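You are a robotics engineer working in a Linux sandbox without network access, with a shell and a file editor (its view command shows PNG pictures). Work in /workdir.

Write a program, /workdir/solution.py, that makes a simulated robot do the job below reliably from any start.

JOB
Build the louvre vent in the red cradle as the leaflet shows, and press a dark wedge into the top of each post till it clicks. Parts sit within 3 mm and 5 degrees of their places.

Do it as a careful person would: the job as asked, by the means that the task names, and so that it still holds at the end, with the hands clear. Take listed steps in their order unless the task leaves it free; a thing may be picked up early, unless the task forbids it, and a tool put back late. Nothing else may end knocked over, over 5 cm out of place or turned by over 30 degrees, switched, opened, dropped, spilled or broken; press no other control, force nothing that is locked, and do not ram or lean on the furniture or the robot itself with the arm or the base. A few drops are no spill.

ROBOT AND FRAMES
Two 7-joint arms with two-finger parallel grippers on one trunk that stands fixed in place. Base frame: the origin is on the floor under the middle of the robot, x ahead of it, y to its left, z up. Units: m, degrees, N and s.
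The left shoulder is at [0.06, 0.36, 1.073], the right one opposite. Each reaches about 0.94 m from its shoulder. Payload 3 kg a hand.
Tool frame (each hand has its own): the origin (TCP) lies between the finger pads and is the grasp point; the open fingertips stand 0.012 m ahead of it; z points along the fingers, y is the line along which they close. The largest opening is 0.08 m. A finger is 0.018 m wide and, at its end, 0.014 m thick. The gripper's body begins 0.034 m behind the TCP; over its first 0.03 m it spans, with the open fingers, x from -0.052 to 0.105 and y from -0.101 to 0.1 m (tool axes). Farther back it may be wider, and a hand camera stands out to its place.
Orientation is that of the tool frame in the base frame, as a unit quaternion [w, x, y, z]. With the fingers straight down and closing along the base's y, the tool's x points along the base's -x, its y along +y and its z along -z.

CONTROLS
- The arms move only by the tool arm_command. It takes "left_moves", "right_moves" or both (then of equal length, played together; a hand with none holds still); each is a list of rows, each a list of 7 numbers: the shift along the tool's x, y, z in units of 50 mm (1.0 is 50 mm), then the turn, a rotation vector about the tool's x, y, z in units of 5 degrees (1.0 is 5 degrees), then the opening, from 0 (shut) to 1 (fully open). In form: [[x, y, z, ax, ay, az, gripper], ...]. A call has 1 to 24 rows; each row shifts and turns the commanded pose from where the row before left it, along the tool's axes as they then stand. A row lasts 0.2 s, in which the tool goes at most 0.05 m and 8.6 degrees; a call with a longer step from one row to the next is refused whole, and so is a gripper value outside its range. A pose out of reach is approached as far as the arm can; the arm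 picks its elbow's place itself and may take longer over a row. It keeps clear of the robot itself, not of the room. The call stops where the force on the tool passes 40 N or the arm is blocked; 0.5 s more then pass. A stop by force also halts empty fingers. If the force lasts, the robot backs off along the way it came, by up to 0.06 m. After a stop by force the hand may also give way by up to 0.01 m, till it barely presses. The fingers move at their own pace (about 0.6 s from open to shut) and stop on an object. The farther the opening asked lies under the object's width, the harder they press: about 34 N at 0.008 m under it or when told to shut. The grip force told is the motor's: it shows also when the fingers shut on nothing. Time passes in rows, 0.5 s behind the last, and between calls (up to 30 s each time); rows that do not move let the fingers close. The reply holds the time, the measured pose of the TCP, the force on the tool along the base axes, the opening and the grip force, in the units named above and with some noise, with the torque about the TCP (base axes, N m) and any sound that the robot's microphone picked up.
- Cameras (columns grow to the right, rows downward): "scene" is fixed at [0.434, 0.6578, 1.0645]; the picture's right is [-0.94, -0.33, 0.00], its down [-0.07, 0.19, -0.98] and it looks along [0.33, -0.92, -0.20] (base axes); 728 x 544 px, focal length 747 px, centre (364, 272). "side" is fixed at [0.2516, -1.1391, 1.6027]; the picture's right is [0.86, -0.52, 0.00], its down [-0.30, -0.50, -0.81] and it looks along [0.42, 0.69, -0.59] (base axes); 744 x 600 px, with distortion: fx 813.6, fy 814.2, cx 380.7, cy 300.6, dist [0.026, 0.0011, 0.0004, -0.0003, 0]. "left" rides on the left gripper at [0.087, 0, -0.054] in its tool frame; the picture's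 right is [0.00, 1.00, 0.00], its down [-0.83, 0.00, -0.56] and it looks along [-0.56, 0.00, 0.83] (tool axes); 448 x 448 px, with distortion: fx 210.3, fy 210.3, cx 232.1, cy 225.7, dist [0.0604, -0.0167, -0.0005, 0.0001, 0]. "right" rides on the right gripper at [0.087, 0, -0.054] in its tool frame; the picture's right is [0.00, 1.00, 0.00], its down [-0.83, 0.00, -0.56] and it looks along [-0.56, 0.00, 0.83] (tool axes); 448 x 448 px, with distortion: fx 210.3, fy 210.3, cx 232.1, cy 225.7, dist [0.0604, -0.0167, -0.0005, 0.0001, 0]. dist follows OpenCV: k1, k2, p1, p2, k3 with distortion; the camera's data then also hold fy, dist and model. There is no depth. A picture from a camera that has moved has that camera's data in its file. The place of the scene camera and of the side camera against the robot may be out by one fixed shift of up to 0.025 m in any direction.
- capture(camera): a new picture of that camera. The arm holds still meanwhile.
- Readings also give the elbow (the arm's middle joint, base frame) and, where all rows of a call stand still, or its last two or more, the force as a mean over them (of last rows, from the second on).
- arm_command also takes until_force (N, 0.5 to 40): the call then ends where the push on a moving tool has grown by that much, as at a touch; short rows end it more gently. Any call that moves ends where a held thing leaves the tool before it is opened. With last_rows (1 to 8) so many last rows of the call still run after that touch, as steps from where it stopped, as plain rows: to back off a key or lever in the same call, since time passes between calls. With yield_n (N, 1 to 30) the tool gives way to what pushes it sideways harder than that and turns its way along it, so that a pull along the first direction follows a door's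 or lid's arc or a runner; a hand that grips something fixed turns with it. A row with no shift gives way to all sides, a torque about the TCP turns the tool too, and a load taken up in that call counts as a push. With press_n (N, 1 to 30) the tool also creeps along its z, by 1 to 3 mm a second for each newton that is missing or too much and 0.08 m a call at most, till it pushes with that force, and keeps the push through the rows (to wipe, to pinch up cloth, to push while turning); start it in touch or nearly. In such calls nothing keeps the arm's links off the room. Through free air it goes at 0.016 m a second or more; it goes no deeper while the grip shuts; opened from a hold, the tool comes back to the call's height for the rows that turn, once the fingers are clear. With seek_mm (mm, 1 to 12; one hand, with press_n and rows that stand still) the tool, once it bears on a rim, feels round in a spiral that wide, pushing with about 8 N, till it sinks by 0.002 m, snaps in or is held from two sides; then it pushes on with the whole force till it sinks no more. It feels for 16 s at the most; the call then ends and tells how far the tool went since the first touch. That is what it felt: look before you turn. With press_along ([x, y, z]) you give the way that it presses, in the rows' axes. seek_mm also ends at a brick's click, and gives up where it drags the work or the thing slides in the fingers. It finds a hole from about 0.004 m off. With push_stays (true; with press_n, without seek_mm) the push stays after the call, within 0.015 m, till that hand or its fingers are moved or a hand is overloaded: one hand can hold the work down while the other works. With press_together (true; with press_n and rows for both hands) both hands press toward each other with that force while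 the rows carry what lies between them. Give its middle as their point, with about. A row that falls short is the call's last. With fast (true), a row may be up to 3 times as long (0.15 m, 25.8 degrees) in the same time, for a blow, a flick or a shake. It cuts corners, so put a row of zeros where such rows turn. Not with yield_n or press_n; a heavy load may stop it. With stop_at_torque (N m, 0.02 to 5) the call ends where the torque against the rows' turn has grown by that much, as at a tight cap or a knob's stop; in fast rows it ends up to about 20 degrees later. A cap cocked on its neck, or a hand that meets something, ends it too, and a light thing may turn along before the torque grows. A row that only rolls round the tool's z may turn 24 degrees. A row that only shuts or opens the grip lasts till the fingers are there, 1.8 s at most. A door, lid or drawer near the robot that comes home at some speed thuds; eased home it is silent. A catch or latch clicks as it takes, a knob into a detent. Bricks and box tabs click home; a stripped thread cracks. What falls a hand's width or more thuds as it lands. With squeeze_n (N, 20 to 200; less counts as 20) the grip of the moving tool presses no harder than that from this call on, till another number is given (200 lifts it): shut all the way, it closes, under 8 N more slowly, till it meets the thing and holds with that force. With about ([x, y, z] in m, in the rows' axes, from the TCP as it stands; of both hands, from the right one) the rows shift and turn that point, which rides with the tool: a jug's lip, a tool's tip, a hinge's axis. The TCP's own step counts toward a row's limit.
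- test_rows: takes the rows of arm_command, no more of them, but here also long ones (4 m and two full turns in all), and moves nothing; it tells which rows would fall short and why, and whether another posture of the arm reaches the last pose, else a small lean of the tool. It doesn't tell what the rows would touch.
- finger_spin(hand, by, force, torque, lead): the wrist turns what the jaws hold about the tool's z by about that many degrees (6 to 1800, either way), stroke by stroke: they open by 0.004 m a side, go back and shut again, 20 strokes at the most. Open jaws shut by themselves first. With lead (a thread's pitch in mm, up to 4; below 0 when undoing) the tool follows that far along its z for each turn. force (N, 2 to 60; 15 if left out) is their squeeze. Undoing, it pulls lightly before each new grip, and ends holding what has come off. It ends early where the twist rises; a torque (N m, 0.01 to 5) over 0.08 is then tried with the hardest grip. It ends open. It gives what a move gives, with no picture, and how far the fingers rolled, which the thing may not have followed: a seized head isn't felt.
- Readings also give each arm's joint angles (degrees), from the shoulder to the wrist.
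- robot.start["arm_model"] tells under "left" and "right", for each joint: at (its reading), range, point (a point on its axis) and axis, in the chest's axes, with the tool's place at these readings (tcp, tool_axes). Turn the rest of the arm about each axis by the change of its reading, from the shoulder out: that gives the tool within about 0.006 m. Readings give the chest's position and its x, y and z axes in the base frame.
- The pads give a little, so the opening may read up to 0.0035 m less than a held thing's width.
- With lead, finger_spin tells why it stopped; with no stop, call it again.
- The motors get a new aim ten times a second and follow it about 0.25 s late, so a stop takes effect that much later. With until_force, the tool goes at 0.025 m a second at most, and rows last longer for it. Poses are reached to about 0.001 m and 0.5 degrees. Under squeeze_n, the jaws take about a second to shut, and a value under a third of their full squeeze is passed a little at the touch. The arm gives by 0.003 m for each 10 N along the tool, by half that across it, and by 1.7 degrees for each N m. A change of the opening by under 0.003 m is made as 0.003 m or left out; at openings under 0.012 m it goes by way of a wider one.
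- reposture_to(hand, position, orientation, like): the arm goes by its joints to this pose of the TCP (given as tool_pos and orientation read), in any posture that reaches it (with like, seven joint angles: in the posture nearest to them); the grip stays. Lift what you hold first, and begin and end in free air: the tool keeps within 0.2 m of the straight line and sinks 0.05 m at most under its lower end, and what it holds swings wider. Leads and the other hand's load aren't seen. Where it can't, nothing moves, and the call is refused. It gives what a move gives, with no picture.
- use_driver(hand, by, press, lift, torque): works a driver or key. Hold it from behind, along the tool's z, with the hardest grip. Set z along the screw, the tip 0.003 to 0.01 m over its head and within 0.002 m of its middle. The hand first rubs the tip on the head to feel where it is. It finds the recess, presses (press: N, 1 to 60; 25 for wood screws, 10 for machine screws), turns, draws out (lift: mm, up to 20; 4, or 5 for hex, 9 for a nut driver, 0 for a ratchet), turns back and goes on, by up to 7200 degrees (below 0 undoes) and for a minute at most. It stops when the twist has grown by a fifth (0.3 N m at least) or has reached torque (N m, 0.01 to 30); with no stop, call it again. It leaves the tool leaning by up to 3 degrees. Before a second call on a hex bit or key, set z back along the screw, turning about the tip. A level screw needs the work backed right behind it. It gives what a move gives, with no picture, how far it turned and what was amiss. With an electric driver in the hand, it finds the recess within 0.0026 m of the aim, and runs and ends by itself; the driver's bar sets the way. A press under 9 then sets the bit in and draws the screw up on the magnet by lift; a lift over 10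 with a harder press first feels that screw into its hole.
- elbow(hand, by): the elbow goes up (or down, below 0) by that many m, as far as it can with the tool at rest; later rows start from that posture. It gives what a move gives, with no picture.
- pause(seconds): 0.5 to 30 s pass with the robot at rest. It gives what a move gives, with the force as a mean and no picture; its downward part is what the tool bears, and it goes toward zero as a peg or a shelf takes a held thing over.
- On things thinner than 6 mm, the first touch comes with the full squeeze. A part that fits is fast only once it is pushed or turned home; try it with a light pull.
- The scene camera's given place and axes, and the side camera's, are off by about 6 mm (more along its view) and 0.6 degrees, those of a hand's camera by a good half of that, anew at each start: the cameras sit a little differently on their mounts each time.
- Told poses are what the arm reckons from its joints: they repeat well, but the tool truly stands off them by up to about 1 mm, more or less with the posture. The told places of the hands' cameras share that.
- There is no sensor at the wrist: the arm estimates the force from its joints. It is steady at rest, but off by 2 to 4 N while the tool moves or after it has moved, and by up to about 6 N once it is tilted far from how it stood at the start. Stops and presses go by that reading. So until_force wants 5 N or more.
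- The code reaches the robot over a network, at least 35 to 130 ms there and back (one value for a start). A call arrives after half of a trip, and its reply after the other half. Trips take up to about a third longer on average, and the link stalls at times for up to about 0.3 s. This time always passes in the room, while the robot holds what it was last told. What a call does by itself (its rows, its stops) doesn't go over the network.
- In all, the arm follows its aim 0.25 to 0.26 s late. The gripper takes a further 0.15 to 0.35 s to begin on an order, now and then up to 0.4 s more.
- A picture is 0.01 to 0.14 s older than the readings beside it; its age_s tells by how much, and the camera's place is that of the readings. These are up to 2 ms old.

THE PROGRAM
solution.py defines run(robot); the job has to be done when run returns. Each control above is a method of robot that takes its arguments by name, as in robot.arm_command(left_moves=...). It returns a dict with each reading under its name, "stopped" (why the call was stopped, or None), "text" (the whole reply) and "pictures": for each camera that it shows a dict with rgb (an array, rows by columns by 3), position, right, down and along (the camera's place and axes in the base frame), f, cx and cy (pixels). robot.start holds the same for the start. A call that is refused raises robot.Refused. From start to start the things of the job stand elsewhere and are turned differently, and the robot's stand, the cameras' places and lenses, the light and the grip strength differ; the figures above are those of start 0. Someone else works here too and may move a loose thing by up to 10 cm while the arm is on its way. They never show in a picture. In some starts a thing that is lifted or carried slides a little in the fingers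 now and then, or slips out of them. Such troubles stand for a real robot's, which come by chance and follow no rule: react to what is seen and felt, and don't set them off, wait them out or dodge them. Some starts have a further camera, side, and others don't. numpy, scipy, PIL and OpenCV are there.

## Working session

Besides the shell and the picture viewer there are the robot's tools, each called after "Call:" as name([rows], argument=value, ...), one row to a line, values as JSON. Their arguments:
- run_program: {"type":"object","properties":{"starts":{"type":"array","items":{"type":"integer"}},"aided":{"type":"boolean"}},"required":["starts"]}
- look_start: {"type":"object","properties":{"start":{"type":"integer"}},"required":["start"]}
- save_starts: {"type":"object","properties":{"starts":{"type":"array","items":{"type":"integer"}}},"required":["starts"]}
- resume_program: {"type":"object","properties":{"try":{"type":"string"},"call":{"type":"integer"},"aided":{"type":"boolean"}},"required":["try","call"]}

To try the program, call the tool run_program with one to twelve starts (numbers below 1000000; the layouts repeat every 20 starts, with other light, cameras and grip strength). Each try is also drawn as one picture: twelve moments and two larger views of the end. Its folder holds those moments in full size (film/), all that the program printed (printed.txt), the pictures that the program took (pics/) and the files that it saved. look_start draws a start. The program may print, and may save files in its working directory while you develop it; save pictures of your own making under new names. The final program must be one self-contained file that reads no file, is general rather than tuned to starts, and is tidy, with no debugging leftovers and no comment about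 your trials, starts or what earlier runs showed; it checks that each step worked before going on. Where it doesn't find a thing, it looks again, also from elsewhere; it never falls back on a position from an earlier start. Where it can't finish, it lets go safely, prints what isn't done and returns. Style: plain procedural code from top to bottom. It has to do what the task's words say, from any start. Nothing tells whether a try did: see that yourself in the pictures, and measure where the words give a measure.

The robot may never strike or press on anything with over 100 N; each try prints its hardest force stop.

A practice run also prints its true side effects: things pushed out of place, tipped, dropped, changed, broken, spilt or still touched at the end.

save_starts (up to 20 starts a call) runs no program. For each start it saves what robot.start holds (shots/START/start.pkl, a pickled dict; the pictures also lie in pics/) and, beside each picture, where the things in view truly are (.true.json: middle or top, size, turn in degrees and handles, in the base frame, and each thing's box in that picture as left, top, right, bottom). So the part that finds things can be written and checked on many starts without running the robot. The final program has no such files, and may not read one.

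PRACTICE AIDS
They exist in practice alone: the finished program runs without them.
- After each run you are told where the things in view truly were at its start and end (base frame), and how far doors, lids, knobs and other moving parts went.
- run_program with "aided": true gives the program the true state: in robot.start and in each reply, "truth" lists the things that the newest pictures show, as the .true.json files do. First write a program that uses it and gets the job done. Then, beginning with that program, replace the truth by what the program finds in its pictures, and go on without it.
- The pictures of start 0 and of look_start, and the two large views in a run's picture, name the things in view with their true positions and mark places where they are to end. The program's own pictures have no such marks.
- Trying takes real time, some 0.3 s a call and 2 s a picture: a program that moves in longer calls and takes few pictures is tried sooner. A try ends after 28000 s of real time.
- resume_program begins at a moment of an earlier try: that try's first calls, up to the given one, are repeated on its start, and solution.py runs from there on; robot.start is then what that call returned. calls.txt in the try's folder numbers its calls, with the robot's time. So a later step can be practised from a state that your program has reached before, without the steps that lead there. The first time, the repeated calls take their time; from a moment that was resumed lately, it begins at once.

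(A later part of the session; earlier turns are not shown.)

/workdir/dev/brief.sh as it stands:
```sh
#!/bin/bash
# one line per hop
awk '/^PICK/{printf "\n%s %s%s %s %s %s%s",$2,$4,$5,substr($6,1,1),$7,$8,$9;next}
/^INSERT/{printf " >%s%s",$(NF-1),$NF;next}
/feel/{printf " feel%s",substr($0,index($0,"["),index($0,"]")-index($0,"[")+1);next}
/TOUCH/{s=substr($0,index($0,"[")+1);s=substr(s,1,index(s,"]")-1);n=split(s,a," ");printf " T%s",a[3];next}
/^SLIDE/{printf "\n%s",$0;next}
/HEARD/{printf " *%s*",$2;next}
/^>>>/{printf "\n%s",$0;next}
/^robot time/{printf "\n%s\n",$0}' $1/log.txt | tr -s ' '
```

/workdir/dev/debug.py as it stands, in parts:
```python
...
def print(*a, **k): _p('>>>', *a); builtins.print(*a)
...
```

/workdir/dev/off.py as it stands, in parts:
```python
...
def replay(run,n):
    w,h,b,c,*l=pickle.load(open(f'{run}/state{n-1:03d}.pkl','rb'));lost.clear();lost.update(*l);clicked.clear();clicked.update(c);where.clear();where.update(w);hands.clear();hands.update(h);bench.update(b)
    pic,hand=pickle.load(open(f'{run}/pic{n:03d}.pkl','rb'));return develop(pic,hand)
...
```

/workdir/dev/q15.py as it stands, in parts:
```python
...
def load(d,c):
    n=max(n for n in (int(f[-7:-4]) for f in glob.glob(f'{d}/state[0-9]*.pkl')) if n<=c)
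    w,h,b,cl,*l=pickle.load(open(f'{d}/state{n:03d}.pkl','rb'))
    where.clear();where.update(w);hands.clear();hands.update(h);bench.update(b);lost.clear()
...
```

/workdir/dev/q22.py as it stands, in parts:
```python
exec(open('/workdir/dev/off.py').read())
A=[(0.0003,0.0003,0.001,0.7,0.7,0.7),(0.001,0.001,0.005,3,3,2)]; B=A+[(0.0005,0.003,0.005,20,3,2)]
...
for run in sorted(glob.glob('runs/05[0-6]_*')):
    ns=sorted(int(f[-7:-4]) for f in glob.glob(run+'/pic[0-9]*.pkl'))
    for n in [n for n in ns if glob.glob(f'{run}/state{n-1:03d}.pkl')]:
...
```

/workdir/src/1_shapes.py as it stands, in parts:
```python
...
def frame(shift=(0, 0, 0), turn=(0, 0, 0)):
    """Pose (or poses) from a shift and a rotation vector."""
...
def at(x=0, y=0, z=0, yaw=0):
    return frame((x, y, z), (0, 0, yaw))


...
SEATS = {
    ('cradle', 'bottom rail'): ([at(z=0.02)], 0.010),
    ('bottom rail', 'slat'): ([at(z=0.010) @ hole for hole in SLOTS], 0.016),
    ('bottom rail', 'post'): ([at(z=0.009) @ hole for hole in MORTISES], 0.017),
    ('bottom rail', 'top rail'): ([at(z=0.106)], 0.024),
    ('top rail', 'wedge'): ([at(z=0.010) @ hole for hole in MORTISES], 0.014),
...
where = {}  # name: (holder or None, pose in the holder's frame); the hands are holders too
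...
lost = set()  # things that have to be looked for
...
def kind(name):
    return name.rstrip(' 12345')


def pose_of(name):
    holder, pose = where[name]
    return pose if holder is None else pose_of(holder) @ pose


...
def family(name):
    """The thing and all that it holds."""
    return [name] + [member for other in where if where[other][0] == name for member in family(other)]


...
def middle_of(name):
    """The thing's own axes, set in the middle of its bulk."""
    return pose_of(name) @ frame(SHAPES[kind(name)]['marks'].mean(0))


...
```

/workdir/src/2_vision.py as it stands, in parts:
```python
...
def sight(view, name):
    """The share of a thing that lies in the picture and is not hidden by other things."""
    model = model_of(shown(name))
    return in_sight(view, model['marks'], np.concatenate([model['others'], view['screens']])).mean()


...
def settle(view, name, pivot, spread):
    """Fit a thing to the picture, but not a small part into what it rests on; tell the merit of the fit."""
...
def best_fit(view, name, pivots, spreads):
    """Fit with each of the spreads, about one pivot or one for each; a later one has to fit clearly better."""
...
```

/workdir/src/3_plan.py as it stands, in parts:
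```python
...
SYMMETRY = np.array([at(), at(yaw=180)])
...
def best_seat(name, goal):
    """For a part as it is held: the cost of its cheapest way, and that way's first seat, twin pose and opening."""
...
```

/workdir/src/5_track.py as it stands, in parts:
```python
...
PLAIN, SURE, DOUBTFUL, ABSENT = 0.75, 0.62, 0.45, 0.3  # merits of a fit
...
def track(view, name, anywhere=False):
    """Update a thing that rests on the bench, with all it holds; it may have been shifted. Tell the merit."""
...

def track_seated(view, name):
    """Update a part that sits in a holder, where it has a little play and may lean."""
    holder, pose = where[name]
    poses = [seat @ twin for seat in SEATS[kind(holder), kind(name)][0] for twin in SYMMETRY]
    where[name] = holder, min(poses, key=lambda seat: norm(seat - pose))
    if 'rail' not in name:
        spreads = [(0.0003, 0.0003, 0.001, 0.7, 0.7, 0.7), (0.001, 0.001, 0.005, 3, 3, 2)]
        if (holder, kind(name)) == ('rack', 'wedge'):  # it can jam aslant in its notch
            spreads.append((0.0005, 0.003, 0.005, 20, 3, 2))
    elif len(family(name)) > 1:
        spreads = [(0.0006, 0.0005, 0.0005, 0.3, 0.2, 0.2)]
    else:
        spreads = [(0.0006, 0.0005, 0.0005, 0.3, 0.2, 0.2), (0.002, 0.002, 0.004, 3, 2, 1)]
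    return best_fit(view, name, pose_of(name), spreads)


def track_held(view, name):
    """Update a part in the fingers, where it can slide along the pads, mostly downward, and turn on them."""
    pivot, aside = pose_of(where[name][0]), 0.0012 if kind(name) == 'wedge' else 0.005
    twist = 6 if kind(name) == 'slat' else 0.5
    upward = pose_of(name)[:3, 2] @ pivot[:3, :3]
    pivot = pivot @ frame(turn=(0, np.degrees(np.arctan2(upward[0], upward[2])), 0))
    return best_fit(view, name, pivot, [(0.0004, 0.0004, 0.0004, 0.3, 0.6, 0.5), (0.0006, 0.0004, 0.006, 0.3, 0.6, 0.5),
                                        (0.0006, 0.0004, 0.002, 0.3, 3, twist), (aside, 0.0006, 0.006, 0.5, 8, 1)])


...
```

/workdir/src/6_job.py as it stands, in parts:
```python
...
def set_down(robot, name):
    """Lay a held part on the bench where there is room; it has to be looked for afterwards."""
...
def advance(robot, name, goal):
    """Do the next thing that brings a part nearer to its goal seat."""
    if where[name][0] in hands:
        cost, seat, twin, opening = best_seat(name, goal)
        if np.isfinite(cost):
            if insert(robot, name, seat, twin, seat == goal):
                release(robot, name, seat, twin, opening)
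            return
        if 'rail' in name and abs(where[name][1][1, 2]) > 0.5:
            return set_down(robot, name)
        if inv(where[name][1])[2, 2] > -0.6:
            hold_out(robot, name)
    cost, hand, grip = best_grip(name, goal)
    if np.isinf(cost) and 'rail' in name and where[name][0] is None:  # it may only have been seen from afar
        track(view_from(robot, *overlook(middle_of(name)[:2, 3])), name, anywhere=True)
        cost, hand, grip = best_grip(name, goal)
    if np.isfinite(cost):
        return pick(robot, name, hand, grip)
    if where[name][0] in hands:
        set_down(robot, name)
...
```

Call:
run_program(starts=[402,403,405,406,409,417])

```text
start 402: the program ran to its end; ended at 567 s after 265 calls; force stops 0; side effects: none; picture: runs/057_start402/film.png
truly, at the start (base frame, m): red vent cradle middle [0.708, -0.182, 0.755], turned 111.0 degrees; dark bottom rail middle [0.709, -0.425, 0.762], turned 179.0 degrees; light top rail middle [0.712, -0.538, 0.759], turned -164.0 degrees; pale slat middle [0.779, 0.254, 0.804], turned -49.0 degrees; pale slat middle [0.776, 0.21, 0.804], turned -49.0 degrees; pale slat middle [0.772, 0.166, 0.804], turned -49.0 degrees; pale slat middle [0.769, 0.122, 0.804], turned -49.0 degrees; pale slat middle [0.766, 0.078, 0.804], turned -49.0 degrees; tenoned post middle [0.699, 0.261, 0.812], turned -94.0 degrees; tenoned post middle [0.686, 0.082, 0.812], turned -94.0 degrees; dark wedge middle [0.694, 0.196, 0.773], turned -94.0 degrees; dark wedge middle [0.691, 0.147, 0.773], turned -94.0 degrees; slat rack middle [0.733, 0.169, 0.754], turned -94.0 degrees; orange work shirt middle [0.723, 0.53, 0.751], its own corners (two of the hem, then the upper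 outer ends) [[0.88, 0.576, 0.748], [0.88, 0.484, 0.75], [0.778, 0.43, 0.75], [0.778, 0.631, 0.75]], the middle of its top edge [0.906, 0.53, 0.742], 29% lying open
truly, at the end (base frame, m): red vent cradle middle [0.708, -0.182, 0.755], turned 111.0 degrees; dark bottom rail middle [0.708, -0.182, 0.773], turned 111.0 degrees; light top rail middle [0.708, -0.182, 0.876], turned 111.0 degrees; pale slat middle [0.72, -0.214, 0.825], turned -24.0 degrees; pale slat middle [0.732, -0.246, 0.825], turned -24.0 degrees; pale slat middle [0.684, -0.119, 0.825], turned -24.0 degrees; pale slat middle [0.708, -0.182, 0.825], turned 156.0 degrees; pale slat middle [0.696, -0.151, 0.825], turned -24.0 degrees; tenoned post middle [0.667, -0.077, 0.829], turned 111.0 degrees; tenoned post middle [0.748, -0.288, 0.829], turned 111.0 degrees; dark wedge middle [0.667, -0.077, 0.892], turned -69.0 degrees; dark wedge middle [0.748, -0.288, 0.892], turned 111.0 degrees; orange work shirt middle [0.723, 0.53, 0.751], its own corners (two of the hem, then the upper outer ends) [[0.88, 0.576, 0.748], [0.88, 0.484, 0.75], [0.778, 0.43, 0.75], [0.778, 0.631, 0.75]], the middle of its top edge [0.906, 0.53, 0.742], 29% lying open; vent rail board middle [0.737, -0.461, 0.744], turned -93.0 degrees
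the post has slipped out of the fingers
The vent is built.

start 403: the program ran to its end; ended at 1017 s after 481 calls; force stops 0; side effects: none; picture: runs/057_start403/film.png
truly, at the start (base frame, m): red vent cradle middle [0.789, -0.163, 0.755], turned -28.0 degrees; dark bottom rail middle [0.813, -0.499, 0.762], turned -8.0 degrees; light top rail middle [0.802, -0.582, 0.759], turned -8.0 degrees; pale slat middle [0.81, 0.213, 0.804], turned -45.0 degrees; pale slat middle [0.81, 0.169, 0.804], turned -45.0 degrees; pale slat middle [0.81, 0.125, 0.804], turned -45.0 degrees; pale slat middle [0.81, 0.081, 0.804], turned -45.0 degrees; pale slat middle [0.81, 0.037, 0.804], turned -45.0 degrees; tenoned post middle [0.826, 0.329, 0.762], turned -92.0 degrees; tenoned post middle [0.73, 0.035, 0.812], turned -90.0 degrees; dark wedge middle [0.73, 0.15, 0.773], turned -90.0 degrees; dark wedge middle [0.73, 0.1, 0.773], turned -90.0 degrees; slat rack middle [0.77, 0.125, 0.754], turned -90.0 degrees; vent rail board middle [0.808, -0.54, 0.744], turned -98.0 degrees
truly, at the end (base frame, m): red vent cradle middle [0.788, -0.164, 0.755], turned -28.0 degrees; dark bottom rail middle [0.788, -0.164, 0.773], turned -28.0 degrees; light top rail middle [0.788, -0.164, 0.876], turned 152.0 degrees; pale slat middle [0.728, -0.132, 0.825], turned -163.0 degrees; pale slat middle [0.848, -0.196, 0.825], turned -163.0 degrees; pale slat middle [0.758, -0.148, 0.825], turned -163.0 degrees; pale slat middle [0.788, -0.164, 0.825], turned 17.0 degrees; pale slat middle [0.818, -0.18, 0.825], turned -163.0 degrees; tenoned post middle [0.888, -0.217, 0.829], turned -28.0 degrees; tenoned post middle [0.689, -0.11, 0.829], turned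 -28.0 degrees; dark wedge middle [0.689, -0.11, 0.892], turned -28.0 degrees; dark wedge middle [0.888, -0.217, 0.892], turned 152.0 degrees
truly, parts that move: brown spares carton back bottom flap turns from 90 (shut) to 0 (open) degrees: 0 at the start, 0 to 0 on the way, 0 at the end; brown spares carton right bottom flap turns from 90 (shut) to 0 (open) degrees: -0 at the start, -0 to -0 on the way, -0 at the end
the slat has slipped out of the fingers
the slat has slipped out of the fingers
the slat has slipped out of the fingers
the slat has slipped out of the fingers
the top rail has slipped out of the fingers
the wedge has slipped out of the fingers
the wedge has slipped out of the fingers
the wedge has slipped out of the fingers
The vent is built.

start 405: the program ran to its end; ended at 931 s after 427 calls; force stops 0; side effects: none; picture: runs/057_start405/film.png
truly, at the start (base frame, m): red vent cradle middle [0.808, -0.195, 0.755], turned -157.0 degrees; dark bottom rail middle [0.825, -0.395, 0.762], turned 7.0 degrees; light top rail middle [0.782, -0.486, 0.759], turned 7.0 degrees; pale slat middle [0.845, 0.256, 0.804], turned -54.0 degrees; pale slat middle [0.838, 0.213, 0.804], turned -54.0 degrees; pale slat middle [0.83, 0.169, 0.804], turned -54.0 degrees; pale slat middle [0.823, 0.126, 0.804], turned -54.0 degrees; pale slat middle [0.816, 0.082, 0.804], turned -54.0 degrees; tenoned post middle [0.766, 0.271, 0.812], turned -99.0 degrees; tenoned post middle [0.699, -0.009, 0.753], turned 132.0 degrees; dark wedge middle [0.756, 0.207, 0.773], turned -99.0 degrees; dark wedge middle [0.747, 0.158, 0.773], turned -99.0 degrees; slat rack middle [0.791, 0.176, 0.754], turned -99.0 degrees; vent rail board middle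 [0.777, -0.444, 0.744], turned -83.0 degrees
truly, at the end (base frame, m): red vent cradle middle [0.807, -0.196, 0.755], turned -156.0 degrees; dark bottom rail middle [0.807, -0.195, 0.773], turned 24.0 degrees; light top rail middle [0.807, -0.196, 0.876], turned 24.0 degrees; pale slat middle [0.869, -0.168, 0.825], turned 69.0 degrees; pale slat middle [0.838, -0.182, 0.825], turned -112.0 degrees; pale slat middle [0.776, -0.209, 0.825], turned -112.0 degrees; pale slat middle [0.807, -0.195, 0.825], turned -112.0 degrees; pale slat middle [0.744, -0.223, 0.825], turned -112.0 degrees; tenoned post middle [0.703, -0.241, 0.829], turned 24.0 degrees; tenoned post middle [0.91, -0.15, 0.829], turned 23.0 degrees; dark wedge middle [0.703, -0.241, 0.892], turned -156.0 degrees; dark wedge middle [0.91, -0.15, 0.892], turned 23.0 degrees
truly, parts that move: brown spares carton back bottom flap turns from 90 (shut) to 0 (open) degrees: 0 at the start, 0 to 0 on the way, 0 at the end; brown spares carton left bottom flap turns from 90 (shut) to 0 (open) degrees: 0 at the start, 0 to 0 on the way, 0 at the end; brown spares carton front bottom flap turns from 90 (shut) to 0 (open) degrees: 0 at the start, 0 to 0 on the way, 0 at the end
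the slat has slipped out of the fingers
the post has slipped out of the fingers
the wedge has slipped out of the fingers
the wedge has slipped out of the fingers
The vent is built.

start 406: the program ran to its end; ended at 608 s after 298 calls; force stops 0; side effects: none; picture: runs/057_start406/film.png
truly, at the start (base frame, m): red vent cradle middle [0.75, -0.058, 0.755], turned -173.0 degrees; dark bottom rail middle [0.721, -0.321, 0.762], turned 13.0 degrees; light top rail middle [0.769, -0.448, 0.759], turned -8.0 degrees; pale slat middle [0.781, 0.302, 0.804], turned -46.0 degrees; pale slat middle [0.78, 0.258, 0.804], turned -46.0 degrees; pale slat middle [0.78, 0.214, 0.804], turned -46.0 degrees; pale slat middle [0.779, 0.17, 0.804], turned -46.0 degrees; pale slat middle [0.778, 0.126, 0.804], turned -46.0 degrees; tenoned post middle [0.701, 0.306, 0.812], turned -91.0 degrees; tenoned post middle [0.698, 0.126, 0.812], turned -91.0 degrees; dark wedge middle [0.7, 0.241, 0.773], turned -91.0 degrees; dark wedge middle [0.699, 0.191, 0.773], turned -91.0 degrees; slat rack middle [0.74, 0.215, 0.754], turned -91.0 degrees; vent rail board middle [0.775, -0.407, 0.744], turned -98.0 degrees; orange work shirt middle [0.723, 0.58, 0.751], its own corners (two of the hem, then the upper outer ends) [[0.881, 0.625, 0.748], [0.881, 0.533, 0.75], [0.778, 0.48, 0.75], [0.778, 0.68, 0.75]], the middle of its top edge [0.906, 0.58, 0.742], 29% lying open
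truly, at the end (base frame, m): red vent cradle middle [0.75, -0.058, 0.755], turned -173.0 degrees; dark bottom rail middle [0.75, -0.058, 0.773], turned 7.0 degrees; light top rail middle [0.75, -0.058, 0.876], turned 7.0 degrees; pale slat middle [0.784, -0.054, 0.825], turned 52.0 degrees; pale slat middle [0.717, -0.062, 0.825], turned 52.0 degrees; pale slat middle [0.683, -0.067, 0.825], turned -128.0 degrees; pale slat middle [0.75, -0.058, 0.825], turned 52.0 degrees; pale slat middle [0.818, -0.049, 0.825], turned -128.0 degrees; tenoned post middle [0.638, -0.072, 0.829], turned -173.0 degrees; tenoned post middle [0.862, -0.044, 0.829], turned -173.0 degrees; dark wedge middle [0.638, -0.072, 0.892], turned 7.0 degrees; dark wedge middle [0.862, -0.044, 0.892], turned 8.0 degrees; orange work shirt middle [0.723, 0.58, 0.751], its own corners (two of the hem, then the upper outer ends) [[0.881, 0.625, 0.748], [0.881, 0.533, 0.75], [0.778, 0.48, 0.75], [0.778, 0.68, 0.75]], the middle of its top edge [0.906, 0.58, 0.742], 29% lying open
the post has slipped out of the fingers
the post has slipped out of the fingers
the wedge has slipped out of the fingers
The vent is built.

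start 409: the program ran to its end; ended at 714 s after 373 calls; force stops 2, the hardest at 40 N; side effects: none; picture: runs/057_start409/film.png
truly, at the start (base frame, m): red vent cradle middle [0.717, -0.081, 0.755], turned -85.0 degrees; dark bottom rail middle [0.76, -0.319, 0.76], turned 16.0 degrees; light top rail middle [0.726, -0.465, 0.759], turned -20.0 degrees; pale slat middle [0.774, 0.31, 0.804], turned -47.0 degrees; pale slat middle [0.773, 0.266, 0.804], turned -47.0 degrees; pale slat middle [0.771, 0.222, 0.804], turned -47.0 degrees; pale slat middle [0.769, 0.178, 0.804], turned -47.0 degrees; pale slat middle [0.767, 0.134, 0.804], turned -47.0 degrees; tenoned post middle [0.695, 0.316, 0.812], turned -92.0 degrees; tenoned post middle [0.687, 0.136, 0.812], turned -92.0 degrees; dark wedge middle [0.692, 0.251, 0.773], turned -92.0 degrees; dark wedge middle [0.69, 0.201, 0.773], turned -92.0 degrees; vent rail board middle [0.724, -0.413, 0.744], turned -87.0 degrees; slat rack middle [0.731, 0.224, 0.754], turned -92.0 degrees; orange work shirt middle [0.723, 0.58, 0.751], its own corners (two of the hem, then the upper outer ends) [[0.881, 0.625, 0.748], [0.881, 0.533, 0.75], [0.778, 0.48, 0.75], [0.778, 0.68, 0.75]], the middle of its top edge [0.906, 0.58, 0.742], 29% lying open; louvre vent leaflet middle [1.047, -0.148, 0.873], turned -94.0 degrees
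truly, at the end (base frame, m): red vent cradle middle [0.717, -0.081, 0.755], turned -85.0 degrees; dark bottom rail middle [0.717, -0.082, 0.773], turned 95.0 degrees; light top rail middle [0.717, -0.082, 0.876], turned 95.0 degrees; pale slat middle [0.723, -0.149, 0.825], turned -40.0 degrees; pale slat middle [0.717, -0.082, 0.825], turned 140.0 degrees; pale slat middle [0.711, -0.014, 0.825], turned -40.0 degrees; pale slat middle [0.714, -0.048, 0.825], turned -40.0 degrees; pale slat middle [0.72, -0.115, 0.825], turned -40.0 degrees; tenoned post middle [0.706, 0.031, 0.829], turned 95.0 degrees; tenoned post middle [0.727, -0.194, 0.829], turned -85.0 degrees; dark wedge middle [0.707, 0.031, 0.892], turned -85.0 degrees; dark wedge middle [0.727, -0.194, 0.892], turned -85.0 degrees; vent rail board middle [0.724, -0.413, 0.744], turned -87.0 degrees; orange work shirt middle [0.723, 0.58, 0.751], its own corners (two of the hem, then the upper outer ends) [[0.881, 0.625, 0.748], [0.881, 0.533, 0.75], [0.778, 0.48, 0.75], [0.778, 0.68, 0.75]], the middle of its top edge [0.906, 0.58, 0.742], 29% lying open
truly, parts that move: brown spares carton right bottom flap turns from 90 (shut) to 0 (open) degrees: -0 at the start, -0 to -0 on the way, -0 at the end
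the post has slipped out of the fingers
the post has slipped out of the fingers
the wedge is not where it was
the wedge has slipped out of the fingers
the wedge has slipped out of the fingers
the wedge has slipped out of the fingers
the left hand was stopped: stopped in row 1 (left hand): the force on the tool passed its limit at 40 N (the readings are from after the stop); the commanded pose is now the measured one
the wedge has slipped out of the fingers
The vent is built.

start 417: the program ran to its end; ended at 743 s after 332 calls; force stops 0; side effects: none; picture: runs/057_start417/film.png
truly, at the start (base frame, m): red vent cradle middle [0.756, -0.121, 0.755], turned 102.0 degrees; dark bottom rail middle [0.814, -0.422, 0.762], turned -18.0 degrees; light top rail middle [0.741, -0.474, 0.759], turned 163.0 degrees; pale slat middle [0.775, 0.292, 0.804], turned -48.0 degrees; pale slat middle [0.772, 0.248, 0.804], turned -48.0 degrees; pale slat middle [0.77, 0.204, 0.804], turned -48.0 degrees; pale slat middle [0.768, 0.16, 0.804], turned -48.0 degrees; pale slat middle [0.765, 0.116, 0.804], turned -48.0 degrees; tenoned post middle [0.587, 0.303, 0.753], turned 26.0 degrees; tenoned post middle [0.685, 0.118, 0.812], turned -93.0 degrees; dark wedge middle [0.691, 0.233, 0.773], turned -93.0 degrees; dark wedge middle [0.689, 0.183, 0.773], turned -93.0 degrees; slat rack middle [0.73, 0.206, 0.754], turned -93.0 degrees; vent rail board middle [0.801, -0.462, 0.744], turned -108.0 degrees
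truly, at the end (base frame, m): red vent cradle middle [0.756, -0.121, 0.755], turned 102.0 degrees; dark bottom rail middle [0.756, -0.121, 0.773], turned 102.0 degrees; light top rail middle [0.756, -0.121, 0.876], turned -78.0 degrees; pale slat middle [0.756, -0.121, 0.825], turned -33.0 degrees; pale slat middle [0.763, -0.154, 0.825], turned -33.0 degrees; pale slat middle [0.742, -0.055, 0.825], turned -33.0 degrees; pale slat middle [0.77, -0.188, 0.825], turned -33.0 degrees; pale slat middle [0.749, -0.088, 0.825], turned -33.0 degrees; tenoned post middle [0.78, -0.232, 0.829], turned 102.0 degrees; tenoned post middle [0.733, -0.01, 0.829], turned -78.0 degrees; dark wedge middle [0.688, 0.237, 0.773], turned -94.0 degrees; dark wedge middle [0.688, 0.189, 0.776], turned -96.0 degrees; orange work shirt middle [0.723, 0.58, 0.751], its own corners (two of the hem, then the upper outer ends) [[0.881, 0.625, 0.748], [0.881, 0.533, 0.75], [0.778, 0.48, 0.75], [0.778, 0.68, 0.75]], the middle of its top edge [0.906, 0.58, 0.742], 29% lying open
the wedge has slipped out of the fingers
the wedge is not where it was
the wedge is not where it was
the wedge is not where it was
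the wedge is not where it was
the wedge is not where it was
the wedge is not where it was
the fingers did not get hold of the wedge
the wedge is not where it was
the wedge is not where it was
the wedge is not where it was
Not done, because the wedge does not come to sit: wedge on top rail
```

```bash
cd /workdir; n=$(grep -n "TESTDROP" runs/057_start417/log.txt | head -1 | cut -d: -f1); sed -n "$((n-3)),\$p" runs/057_start417/log.txt | grep -v "travel\|fit cradle\|fit rack\|discover rack\|follow.*o 0.08" | head -48 | cut -c1-130; echo; grep -n -B14 -A4 "did not get hold" runs/057_start417/log.txt | grep -v "travel\|discover" | cut -c1-130
```

```text
     fit wedge 2     0.83 (e0.88 c0.60 L164) d [0.2 0.1 0.1] mm [ 0.2 -0.9  0. ] deg
    follow 239 right err [ 0.4 -0.1  0.6] [ 0.1  0.4 -0.2] F [-1.9 -0.3  2.6] o 0.0416 
    fingers right 0 -> 0.0194 32.9 [-1.7  0.   1.1]
>>> TESTDROP ['wedge 2'] [0.6873, 0.1851, 0.8364]
>>> the wedge has slipped out of the fingers
    fingers right 0 -> 0.0 23.8 [-0.7 -0.2  2. ]
FIND 245 wedge 2
    follow 246 right err [-1.8  0.4 -1.6] [ 0.  -0.1 -0.1] F [ 1.  -1.2  0.4] o 0.0 
    follow 247 left err [-1.9  1.5  0. ] [ 0.1  0.  -0.1] F [-0.5  0.9 -0.8] o 0.0794 
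   look 248 left t=540 faint 21
     discover wedge 2 left 0.32 [0.7254 0.0040 0.7870|-37.2 34.0 89.8]
     fit wedge 2     0.53 (e0.68 c0.50 L67) d [ 0. -0.  0.] mm [-0.  0. -0.] deg
     locate wedge 2 0.81 rack
PICK 248 t=540 wedge 2 right w20 lean -20 x0 z32 [0.6897 0.1831 0.7573|0.0 -0.0 -92.9]
    follow 249 left err [ 1.8 -1.4 -1.1] [ 0.2  0.  -0.1] F [-2.1  3.1  0.5] o 0.0794 
   look 251 right t=550 faint 23
     fit wedge 2     0.34 (e0.39 c0.59 L77) d [  1.    0.1 -14.3] mm [-0.4  3.5  0. ] deg
   look 253 right t=554 faint 20
     fit wedge 2     0.28 (e0.29 c0.78 L252) d [-0.1  1.   8.4] mm [-5.1 -0.5  0.1] deg
>>> the wedge is not where it was
FIND 256 wedge 2
    follow 258 left err [-0.9  1.2  3.1] [-0.3 -0.1 -0. ] F [-0.5  1.7  0.5] o 0.0794 
   look 259 left t=565 faint 21
     discover wedge 2 left 0.47 [0.7257 0.0042 0.7871|-37.1 34.0 89.7]
     fit wedge 2     0.55 (e0.71 c0.50 L67) d [ 0. -0.  0.] mm [ 0.  0. -0.] deg
     locate wedge 2 0.83 rack
PICK 259 t=565 wedge 2 right w20 lean -20 x0 z32 [0.6896 0.1831 0.7573|0.0 -0.0 -92.9]
    follow 261 right err [-1.2 -0.3  2.2] [ 0.   0.1 -0.2] F [-2.1  0.7  2.8] o 0.0422 
   look 262 right t=576 faint 23
     fit wedge 2     0.29 (e0.33 c0.59 L77) d [  1.    0.1 -13.6] mm [-0.5  3.5 -0. ] deg
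>>> the wedge is not where it was
FIND 264 wedge 2
    follow 265 right err [ 1.8 -1.7 -3.4] [ 0.5 -0.2  0. ] F [ 0.7  0.9 -0.3] o 0.0422 
   look 267 left t=585 faint 21
     discover wedge 2 left 0.51 [0.6870 0.1836 0.8017|128.3 126.3 -0.0]
     fit wedge 2     0.49 (e0.66 c0.45 L66) d [ 0. -0. -0.] mm [ 0.   0.1 -0. ] deg
     locate wedge 2 0.77 rack
PICK 267 t=585 wedge 2 right w20 lean -20 x0 z32 [0.6890 0.1831 0.7573|0.1 0.0 -92.9]
    follow 269 right err [-2.2  0.7  0.4] [-0.4  0.3  0.2] F [-1.  -0.3  1.8] o 0.0422 
   look 270 right t=594 faint 23
     fit wedge 2     0.29 (e0.33 c0.59 L77) d [  1.    0.1 -13.7] mm [-0.2  3.4  0. ] deg
>>> the wedge is not where it was
FIND 272 wedge 2
    follow 273 right err [-2.4 -0.2 -3.6] [ 0.6 -0.3 -0.2] F [-0.2 -0.6 -0.6] o 0.0422 
   look 275 left t=605 faint 21
     discover wedge 2 left 0.29 [0.6877 0.1844 0.8011|133.7 120.5 -0.0]
     fit wedge 2     0.48 (e0.58 c0.55 L66) d [ 0. -0. -0.] mm [ 0.   0.1 -0. ] deg
     locate wedge 2 0.76 rack

563-    follow 301 right err [-0.7 -1.9 -1.2] [-0.2 -0.1  0. ] F [-0.7  0.2  0.9] o 0.0422 
565-   look 302 right t=677 faint 23
566-     fit rack        0.89 (e0.90 c0.82 L1527) d [-0.5 -1.3 -0.1] mm [-0.   0.1  0.1] deg
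568-     fit wedge 2     0.34 (e0.39 c0.59 L75) d [  1.    0.3 -14.3] mm [-0.7  3.2  0. ] deg
569-   look 304 right t=681 faint 21
570-     fit rack        0.80 (e0.80 c0.87 L1375) d [0.2 0.1 0.2] mm [0.1 0.1 0. ] deg
571-     fit wedge 2     0.36 (e0.37 c0.70 L270) d [-0.   5.1 11.1] mm [2.9 0.5 0. ] deg
572-    follow 306 right err [-0.4  0.6  0.3] [-0.1  0.   0.2] F [-1.5 -0.5  3.6] o 0.0422 
573-    fingers right 0 -> 0.0 23.8 [-1.2 -2.7  6.9]
574-    fingers right 0.041999999999999996 -> 0.0424 0.1 [-1.  -0.7  1.9]
575-    follow 309 right err [-0.9  1.1 -2.5] [ 0. -0. -0.] F [-0.7  0.5  1.1] o 0.0424 
576:>>> the fingers did not get hold of the wedge
577-PICK 312 t=693 wedge 2 right w20 lean -36 x0 z32 [0.6933 0.1830 0.7685|2.8 -1.9 -92.6]
579-   look 314 right t=694 faint 24
580-     fit rack        0.80 (e0.80 c0.81 L1257) d [-4.2 -3.  -0.1] mm [-0.   0.1 -0.9] deg
```

```bash
cd /workdir; grep -n -B16 -A5 ">>> the left hand was stopped" runs/057_start409/log.txt | grep -v "travel\|discover\|fit rack" | cut -c1-150; grep -c "passed its limit" runs/057_start409/log.txt
cat > dev/crop.py <<'EOF'
import cv2, numpy as np, pickle, sys
run=sys.argv[1]; P=np.array(eval(sys.argv[2])); r=int(sys.argv[3]); ims=[]
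for n in map(int,sys.argv[4:]):
    pic,hand=pickle.load(open(run+'/pic%03d.pkl'%n,'rb'))
    p=P-np.array(pic['position'])
    z=p@pic['along']; u=int(pic['cx']+pic['f']*(p@pic['right'])/z); v=int(pic['cy']+pic['f']*(p@pic['down'])/z)
    a=cv2.resize(cv2.getRectSubPix(np.ascontiguousarray(pic['rgb'][...,::-1]),(2*r,2*r),(u,v)),(240,240),interpolation=cv2.INTER_CUBIC)
    b=cv2.resize(cv2.getRectSubPix(cv2.imread(run+'/v%03d.jpg'%n),(4*r,4*r),(2*u,2*v)),(240,240))
    cv2.putText(a,str(n),(2,14),0,.5,(0,255,255)); ims.append(np.vstack([a,b]))
cv2.imwrite('/tmp/m.png',np.hstack(ims))
EOF
```

```text
527-   look 303 left t=593 faint 17
529-     fit wedge 1     0.74 (e0.78 c0.78 L181) d [-0.6 -0.9  0.1] mm [ 0.  -0.   0.9] deg
530-     confirm 0.83 [0.6872 0.2472 0.7709|50.9 75.0 -54.3]
531-PICK 303 t=593 wedge 1 left w20 lean -90 x-13 z8 [0.6872 0.2472 0.7709|50.9 75.0 -54.3]
533-   look 305 left t=596 faint 20
534-     fit wedge 1     0.78 (e0.83 c0.62 L173) d [0.8 0.2 0. ] mm [ 0.   0.  -0.3] deg
536-     end_up [0.83, 0.71, 0.8, 0.62] 0.09 
537-   look 307 left t=599 faint 15
538-     fit wedge 1     0.62 (e0.79 c0.43 L218) d [-0.6 -0.2 -0.1] mm [0.  0.1 0.6] deg
539-     end_up [0.78, 0.73, 0.7, 0.63] 0.19 
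540-    follow 309 left err [ 0.8 -0.7  7.3] [ 0.1 -0.   0.3] F [2.  1.7 0.8] o 0.0415 TOUCH
541-    follow 310 left err [-0.2  0.1 -1.2] [ 0.  -0.2  0. ] F [0.5 1.  0.9] o 0.0415 stopped in row 1 (left hand): the force on the tool passed its 
542:>>> the left hand was stopped: stopped in row 1 (left hand): the force on the tool passed its limit at 40 N (the readings are from after the stop)
543-    follow 311 left err [  -0.3   -0.2 -117.8] [-0.   0.2 -0. ] F [ 0.6  1.1 -0.5] o 0.0415 stopped in row 1 (left hand): the force on the tool pa
544-FIND 313 cradle
547-   look 316 right t=612 faint 25
3
```

```bash
cd /workdir; python3 dev/crop.py runs/057_start417 "(0.688,0.189,0.776)" 45 248 251 253 304 314; cp /tmp/m.png /tmp/a.png; python3 dev/crop.py runs/057_start409 "(0.687,0.235,0.772)" 70 303 305 307 316 319 2>&1 | tail -1; ls runs/057_start409/pic3[0-2]*; sed -n 544,575p runs/057_start409/log.txt | grep -v "discover\|fit cradle" | cut -c1-150; sed -n 308,313p runs/057_start409/calls.txt | cut -c1-200
```

```text
runs/057_start409/pic300.pkl
runs/057_start409/pic303.pkl
runs/057_start409/pic305.pkl
runs/057_start409/pic307.pkl
runs/057_start409/pic316.pkl
runs/057_start409/pic319.pkl
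runs/057_start409/pic321.pkl
runs/057_start409/pic323.pkl
FIND 313 cradle
    travel 314 left [0.47 0.45 1.08] q [-7.0, -22.9, -5.1, 141.2, -1.9, 61.4, -10.9] est [  0.393  61.305 -12.769]
    travel 315 right [ 0.678 -0.08   0.947] q [-4.8, 35.1, 35.3, 94.3, -23.2, 58.4, 38.3] est [ 0.596 55.365 24.931]
   look 316 right t=612 faint 25
     locate cradle 0.78 None
FIND 316 rack
    follow 317 right err [ 1.4 -2.  -2.1] [ 0.2 -0.2  0.1] F [1.  0.7 1.4] o 0.0799 
    travel 317 right [ 0.47 -0.45  1.08] q [-35.9, -24.0, 21.5, 140.8, 10.1, 61.9, -21.0] est [  0.394  61.141 -12.951]
    follow 318 left err [ 0.5  2.5 -0.7] [ 0.3  0.  -0. ] F [ 2.3 -0.1  0.5] o 0.0797 
    travel 318 left [0.691 0.225 0.985] q [5.8, 21.6, 6.9, 102.3, -3.4, 56.4, 14.1] est [ 0.57  56.307 12.17 ]
   look 319 left t=623 faint 21
     locate rack 0.90 None
PICK 319 t=623 wedge 1 left w20 lean -75 x-15 z12 [0.6873 0.2473 0.7709|50.7 75.2 -54.1]
    travel 320 left [0.691 0.237 0.939] q [1.9, 28.6, 13.2, 98.2, -17.3, 61.8, -44.7] est [  0.584  60.497 -49.036]
   look 321 left t=629 faint 20
     fit wedge 1     0.69 (e0.73 c0.70 L160) d [ 0.7 -0.3  0. ] mm [ 0.  -0.  -0.8] deg
     end_up [0.74, 0.59, 0.72, 0.51] 0.24 
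   look 323 left t=631 faint 15
     fit wedge 1     0.85 (e0.88 c0.70 L259) d [-0.7  0.3 -0.2] mm [0.2 0.1 1.1] deg
     end_up [0.89, 0.85, 0.89, 0.76] 0.31 
    follow 325 left err [0.8 0.1 5.7] [ 0.  -0.1  0. ] F [0.2 1.6 0.5] o 0.0415 TOUCH
    fingers left 0 -> 0.0192 30.2 [ 0.2  1.1 -0.2]
>>> TESTDROP ['wedge 1'] [0.6945, 0.239, 0.8482]
>>> the wedge has slipped out of the fingers
    fingers left 0 -> 0.0 22.4 [ 0.9 -0.2 -1.3]
FIND 333 wedge 1
    travel 334 left [0.656 0.233 0.985] q [4.7, 15.9, 7.7, 110.8, -2.6, 53.8, 13.4] est [ 0.536 53.755 11.662]
   look 335 left t=650 faint 22
     fit rack        0.89 (e0.89 c0.98 L1123) d [-0.1 -0.   0.1] mm [-0.1  0.  -0.1] deg
308 596.4 s arm_command
309 596.5 s capture
310 599.2 s arm_command
311 599.4 s capture
312 600.5 s arm_command
313 603.3 s arm_command
```

View /tmp/a.png

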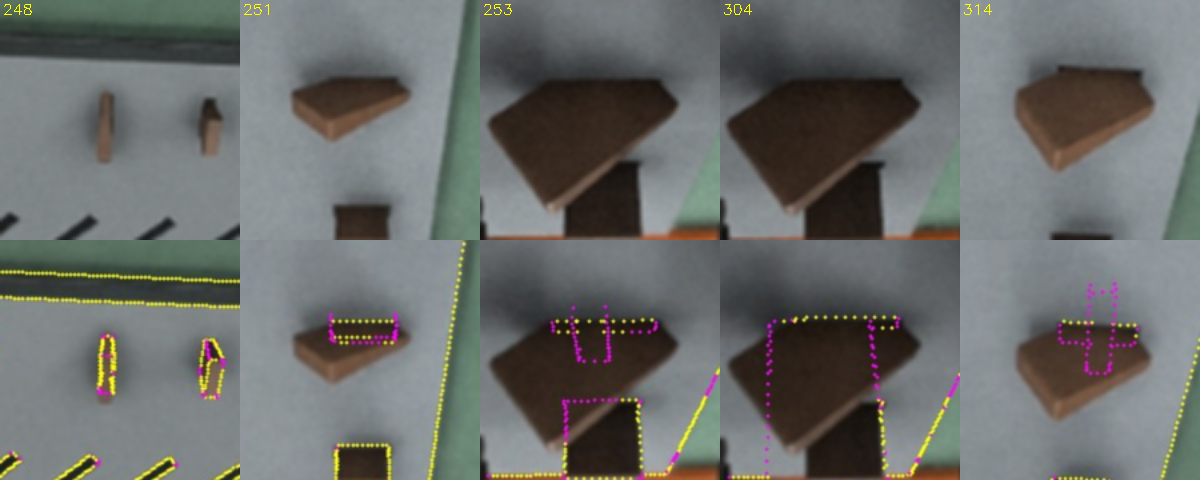

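```bash
cd /workdir; cat > dev/q20.py <<'EOF'
exec(open('/workdir/dev/off.py').read())
for run,P,ns in (('runs/056_start438',(.726,.101,.779),(321,331,333,336,339,344,347,349,352,354)),('runs/057_start417',(.688,.186,.776),(248,251,253,259,262,267,302,304,314))):
  for n in ns:
    v=replay(run,n); lost.clear(); track(v,'rack'); out=[]
    seat=min(SEATS['rack','wedge'][0],key=lambda s:norm((pose_of('rack')@s)[:2,3]-P[:2]))
    for mode in range(4):
        if mode<2:
            where['wedge 2']='rack',seat@at(z=.004)
            w=best_fit(v,'wedge 2',middle_of('wedge 2'),[(0.0005,0.003,0.003,45,3,2)])
        else:
            r=[]
            for tilt in (-60,-25,25,60):
                where['wedge 2']='rack',seat@at(z=.02)@frame(turn=(tilt,0,0))@at(z=-.016)
                r.append((settle(v,'wedge 2',middle_of('wedge 2'),(0.0005,0.003,0.003,15,3,2)),where['wedge 2']))
            w,where['wedge 2']=max(r,key=itemgetter(0))
        m=middle_of('wedge 2'); out.append('%.2f (%.0f %.0f|%.0f)'%(w,(m[0,3]-P[0])*1e3,(m[2,3]-P[2])*1e3,np.degrees(np.arctan2(m[0,2],m[2,2]))))
    print(n,'  '.join(out))
EOF
python3 dev/q20.py;  python3 dev/crop.py runs/057_start409 "(0.687,0.235,0.772)" 110 303 305 307 319 321
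```

```text
321 0.79 (4 -5|-2)  0.79 (4 -5|-2)  0.82 (3 -5|0)  0.79 (4 -5|-1)
331 0.25 (5 -1|-24)  0.25 (5 -1|-24)  0.25 (5 -1|-25)  0.25 (5 -1|-25)
333 0.56 (2 -2|-20)  0.56 (2 -2|-20)  0.54 (2 -2|-21)  0.54 (2 -2|-21)
336 0.61 (4 -2|-23)  0.28 (3 -2|-44)  0.60 (4 -2|-26)  0.60 (4 -2|-25)
339 0.64 (0 1|-17)  0.64 (0 1|-18)  0.66 (0 2|-13)  0.65 (0 2|-14)
344 0.34 (5 -1|-25)  0.35 (5 -1|-25)  0.35 (5 -1|-25)  0.35 (5 -1|-25)
347 0.82 (1 -2|-19)  0.81 (1 -2|-19)  0.82 (1 -2|-19)  0.82 (1 -2|-19)
349 0.56 (2 -2|-20)  0.56 (2 -2|-20)  0.56 (2 -2|-21)  0.56 (2 -2|-21)
352 0.51 (4 -1|-25)  0.51 (4 -1|-25)  0.58 (4 -1|-26)  0.58 (4 -1|-26)
354 0.62 (0 -2|-21)  0.63 (0 -2|-21)  0.63 (0 -2|-21)  0.63 (0 -2|-21)
248 0.45 (1 2|-3)  0.45 (1 2|-3)  0.53 (2 2|60)  0.53 (2 2|60)
251 0.73 (4 -0|51)  0.73 (4 -0|51)  0.76 (4 -0|50)  0.74 (4 -0|50)
253 0.32 (-3 7|2)  0.29 (4 6|-2)  0.78 (4 1|53)  0.78 (4 1|53)
259 0.47 (2 2|57)  0.48 (1 2|-6)  0.51 (3 3|-54)  0.50 (3 2|-53)
262 0.05 (0 2|9)  0.10 (-0 1|-0)  0.78 (4 0|50)  0.78 (4 0|50)
267 0.50 (1 2|-4)  0.53 (2 2|57)  0.57 (3 2|64)  0.56 (3 2|64)
302 0.73 (4 0|52)  0.22 (3 -0|-69)  0.72 (4 0|53)  0.72 (4 0|53)
304 0.35 (4 7|2)  0.36 (4 7|2)  0.73 (4 1|53)  0.75 (4 1|53)
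314 0.04 (-6 0|7)  0.03 (-4 3|1)  0.62 (1 4|53)  0.60 (1 4|54)
```

View /tmp/m.png

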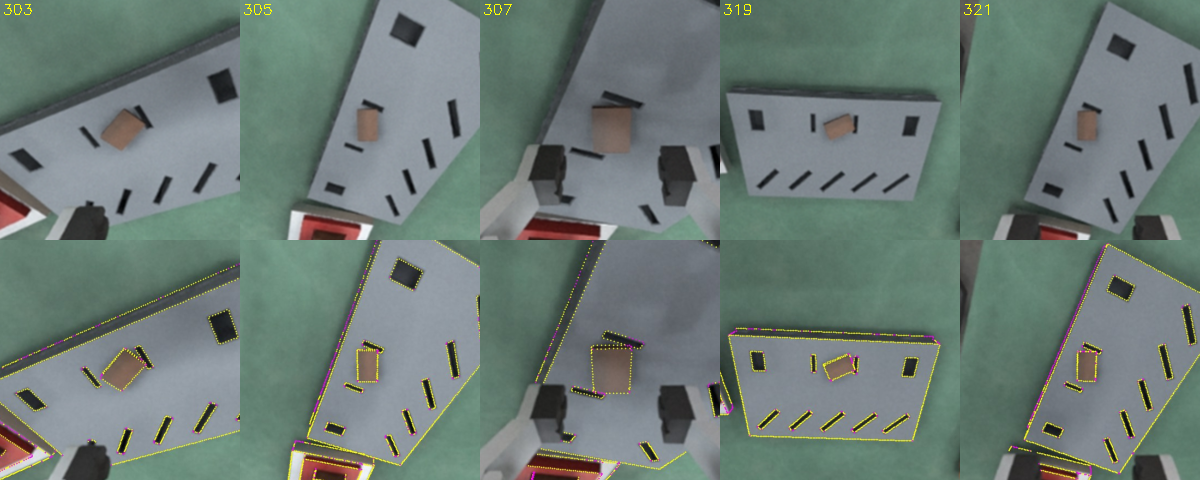

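```bash
cd /workdir; for f in $(grep -l "^PICK.*wedge.* w7 " runs/*/log.txt); do echo $f; dev/brief.sh $(dirname $f) | grep -A3 "wedge.* w7" | cut -c1-150 | head -8; done 2>/dev/null | head -40
```

```text
runs/011_start29/log.txt
165 wedge2 r w7 lean-28 >rail',0) T4.1 *snap* T20.8
183 wedge1 l w20 lean0 >rail',1) T3.9 *snap* T23.1
>>> The vent is built.
robot time 427 real 844 cpu 105 calls 203
runs/011_start30/log.txt
251 wedge1 r w7 lean-20 >rail',1) T14. feel[ 0. -1.1 -2.3] T12.7 feel[-0.6 -1.5 -1.2] T13.7 feel[-1.3 0.2 -0.2]
>>> the wedge does not go into its seat >('rack',1) T16.2 feel[-1.3 -1.7 -2.2] T13.4 feel[-1.7 -3.9 -7. ] T16.2 feel[-3. 4.2 -6.2]
>>> the wedge does not go into its seat >rail',1) T13.8 feel[-1.4 -1.9 -0.4] T14.3 feel[ 0.9 -1.2 -0.5] T14.3 feel[-1.9 -0.8 -0.1]
>>> the wedge does not go into its seat >('rack',1) T15.2 feel[-4.7 -1.8 -6.7] T15.9 feel[-1.1 -9.4 -4.8] T15.8 feel[-1.3 -4.2 -5. ]
runs/011_start68/log.txt
183 wedge2 r w7 lean-20 >rail',1) >rail',1) T9.2 feel[ 4.2 -2.1 -4. ] T16.6 T23.5 T19.6 T23.4
>>> the wedge is not where it was
>>> the wedge is not to be found
>>> the wedge is not to be found
runs/014_start38/log.txt
281 wedge2 r w7 lean-28 >rail',0) T13.3 feel[-0.1 -1.7 -2.6] T13.5 feel[-0.7 -3.6 -1.6] T13.2 feel[-0.6 -1.7 -2. ]
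>>> the wedge does not go into its seat >rail',0) T13.4 feel[ 0.8 -0.1 -1.5] T12.7 feel[ 1.4 -1.5 -1.8] T15.9 feel[ 1.5 0. -1.6]
>>> the wedge does not go into its seat T12.7
>>> no arm can bring the wedge to its seat
--
485 wedge2 r w7 lean-28
488 wedge2 r w7 lean-28
490 wedge2 l w4 lean-45
runs/014_start68/log.txt
187 wedge1 l w7 lean-20 >rail',1) T4.4 *snap* T18.7
204 wedge2 r w20 lean-36 >rail',0) T4.1 *snap* T19.2
>>> The vent is built.
robot time 432 real 676 cpu 115 calls 222
runs/016_start58/log.txt
258 wedge2 r w7 lean-28 >rail',1) >rail',1) T4.9 T4.8 T4.2 T11.4 T10.2 T4.9 T4.7 T4.8 T4.1 T4.1 T4.9 T5.3 T10. T3.8 T4. T4.6 T4. T4. T4.1 T5. T4.4 T4.
>>> the wedge does not go into its seat >rail',1) T6.2 T7.5 T4.9 T6.3 T6.3 T8.4 T4.1 T6.6 T7.7 T4.5 T5.8 T10.6 T8. T3.6 T4.6 T4.7 T16.7 T4.1 T3.3 T3.8
>>> the wedge does not go into its seat >rail',1) T14.
>>> no arm can bring the wedge to its seat
--
494 wedge2 r w7 lean-28
496 wedge2 r w7 lean-28
498 wedge2 r w7 lean-28
```

```bash
cd /workdir; python3 - <<'EOF'
p='src/5_track.py'; s=open(p).read()
old=s[s.index("def track_seated"):s.index("def track_held")]
new='''def track_seated(view, name):
    """Update a part that sits in a holder, where it has a little play and may lean."""
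    holder, pose = where[name]
    poses = [seat @ twin for seat in SEATS[kind(holder), kind(name)][0] for twin in SYMMETRY]
    seat = min(poses, key=lambda seat: norm(seat - pose))
    where[name] = holder, seat if pose[2, 2] > 0.98 else pose
    if 'rail' not in name:
        spreads = [(0.0003, 0.0003, 0.001, 0.7, 0.7, 0.7), (0.001, 0.001, 0.005, 3, 3, 2)]
    elif len(family(name)) > 1:
        spreads = [(0.0006, 0.0005, 0.0005, 0.3, 0.2, 0.2)]
    else:
        spreads = [(0.0006, 0.0005, 0.0005, 0.3, 0.2, 0.2), (0.002, 0.002, 0.004, 3, 2, 1)]
    options = [(best_fit(view, name, pose_of(name), spreads), where[name])]
    if (holder, kind(name)) == ('rack', 'wedge') and options[0][0] < DOUBTFUL:  # it can stand aslant on one corner
        for lean in (-60, -25, 0, 25, 60):
            where[name] = holder, seat @ at(z=0.02) @ frame(turn=(lean, 0, 0)) @ at(z=-0.016)
            options.append((settle(view, name, middle_of(name), (0.0005, 0.003, 0.003, 15, 3, 2)) - 0.1, where[name]))
    worth, where[name] = max(options, key=itemgetter(0))
    return worth


'''
s=s.replace(old,new); open(p,'w').write(s)
p='src/6_job.py'; s=open(p).read()
s=s.replace("""    if where[name][0] in hands:
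        cost, seat, twin, opening = best_seat(name, goal)
""","""    if where[name][0] in hands:
        hand, held = where[name]
        on_edge = 'rail' in name and abs(held[1, 2]) > 0.5
        by_the_faces = kind(name) == 'wedge' and abs(held[1, 0]) > 0.7 and held[2, 2] < -0.6
        if on_edge or by_the_faces:
            return set_down(robot, name)
        cost, seat, twin, opening = best_seat(name, goal)
""")
s=s.replace("""        if 'rail' in name and abs(where[name][1][1, 2]) > 0.5:
            return set_down(robot, name)
        if inv(where[name][1])[2, 2] > -0.6:
""","""        if held[2, 2] > -0.6:
""")
open(p,'w').write(s)
EOF
sed -n '/^def advance/,/^# ---/p' src/6_job.py | head -24
cat > dev/q21.py <<'EOF'
exec(open('/workdir/dev/off.py').read())
res=[]; seen=0
for run in sorted(glob.glob('runs/05[0-7]_*')):
    for n in sorted(int(f[-7:-4]) for f in glob.glob(run+'/pic[0-9]*.pkl'))[::3]:
        if not glob.glob(f'{run}/state{n-1:03d}.pkl'): continue
        w,h,b,c,*l=pickle.load(open(f'{run}/state{n-1:03d}.pkl','rb'))
        if 'wedge 1' not in w or l[0] or (w['top rail'][0]!='bottom rail' and n%4): continue
        v=replay(run,n); first=True
        for k in ('wedge 1','wedge 2'):
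            if where[k][0]!='rack' or sight(v,k)<.3 or sight(v,'rack')<.3: continue
            if first: track(v,'rack'); first=False
            st=where[k]; m=track_seated(v,k); seen+=1
            if where[k][1][2,2]<.99: print(run[5:],n,k,'%.2f lean %.0f'%(m,np.degrees(np.arccos(where[k][1][2,2]))),flush=True)
print(seen)
EOF
timeout 570 python3 dev/q21.py
```

```text
def advance(robot, name, goal):
    """Do the next thing that brings a part nearer to its goal seat."""
    if where[name][0] in hands:
        hand, held = where[name]
        on_edge = 'rail' in name and abs(held[1, 2]) > 0.5
        by_the_faces = kind(name) == 'wedge' and abs(held[1, 0]) > 0.7 and held[2, 2] < -0.6
        if on_edge or by_the_faces:
            return set_down(robot, name)
        cost, seat, twin, opening = best_seat(name, goal)
        if np.isfinite(cost):
            if insert(robot, name, seat, twin, seat == goal):
                release(robot, name, seat, twin, opening)
            return
        if held[2, 2] > -0.6:
            hold_out(robot, name)
    cost, hand, grip = best_grip(name, goal)
    if np.isinf(cost) and 'rail' in name and where[name][0] is None:  # it may only have been seen from afar
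        track(view_from(robot, *overlook(middle_of(name)[:2, 3])), name, anywhere=True)
        cost, hand, grip = best_grip(name, goal)
    if np.isfinite(cost):
        return pick(robot, name, hand, grip)
    if where[name][0] in hands:
        set_down(robot, name)
    elif where[name][0] is None and (plan := best_drag(name)):
056_start438 354 wedge 2 0.53 lean 21
056_start438 395 wedge 2 0.60 lean 16
056_start438 435 wedge 2 0.57 lean 15
057_start417 253 wedge 2 0.68 lean 53
057_start417 278 wedge 2 0.63 lean 50
057_start417 302 wedge 2 0.62 lean 53
057_start417 330 wedge 2 0.50 lean 52
101
```

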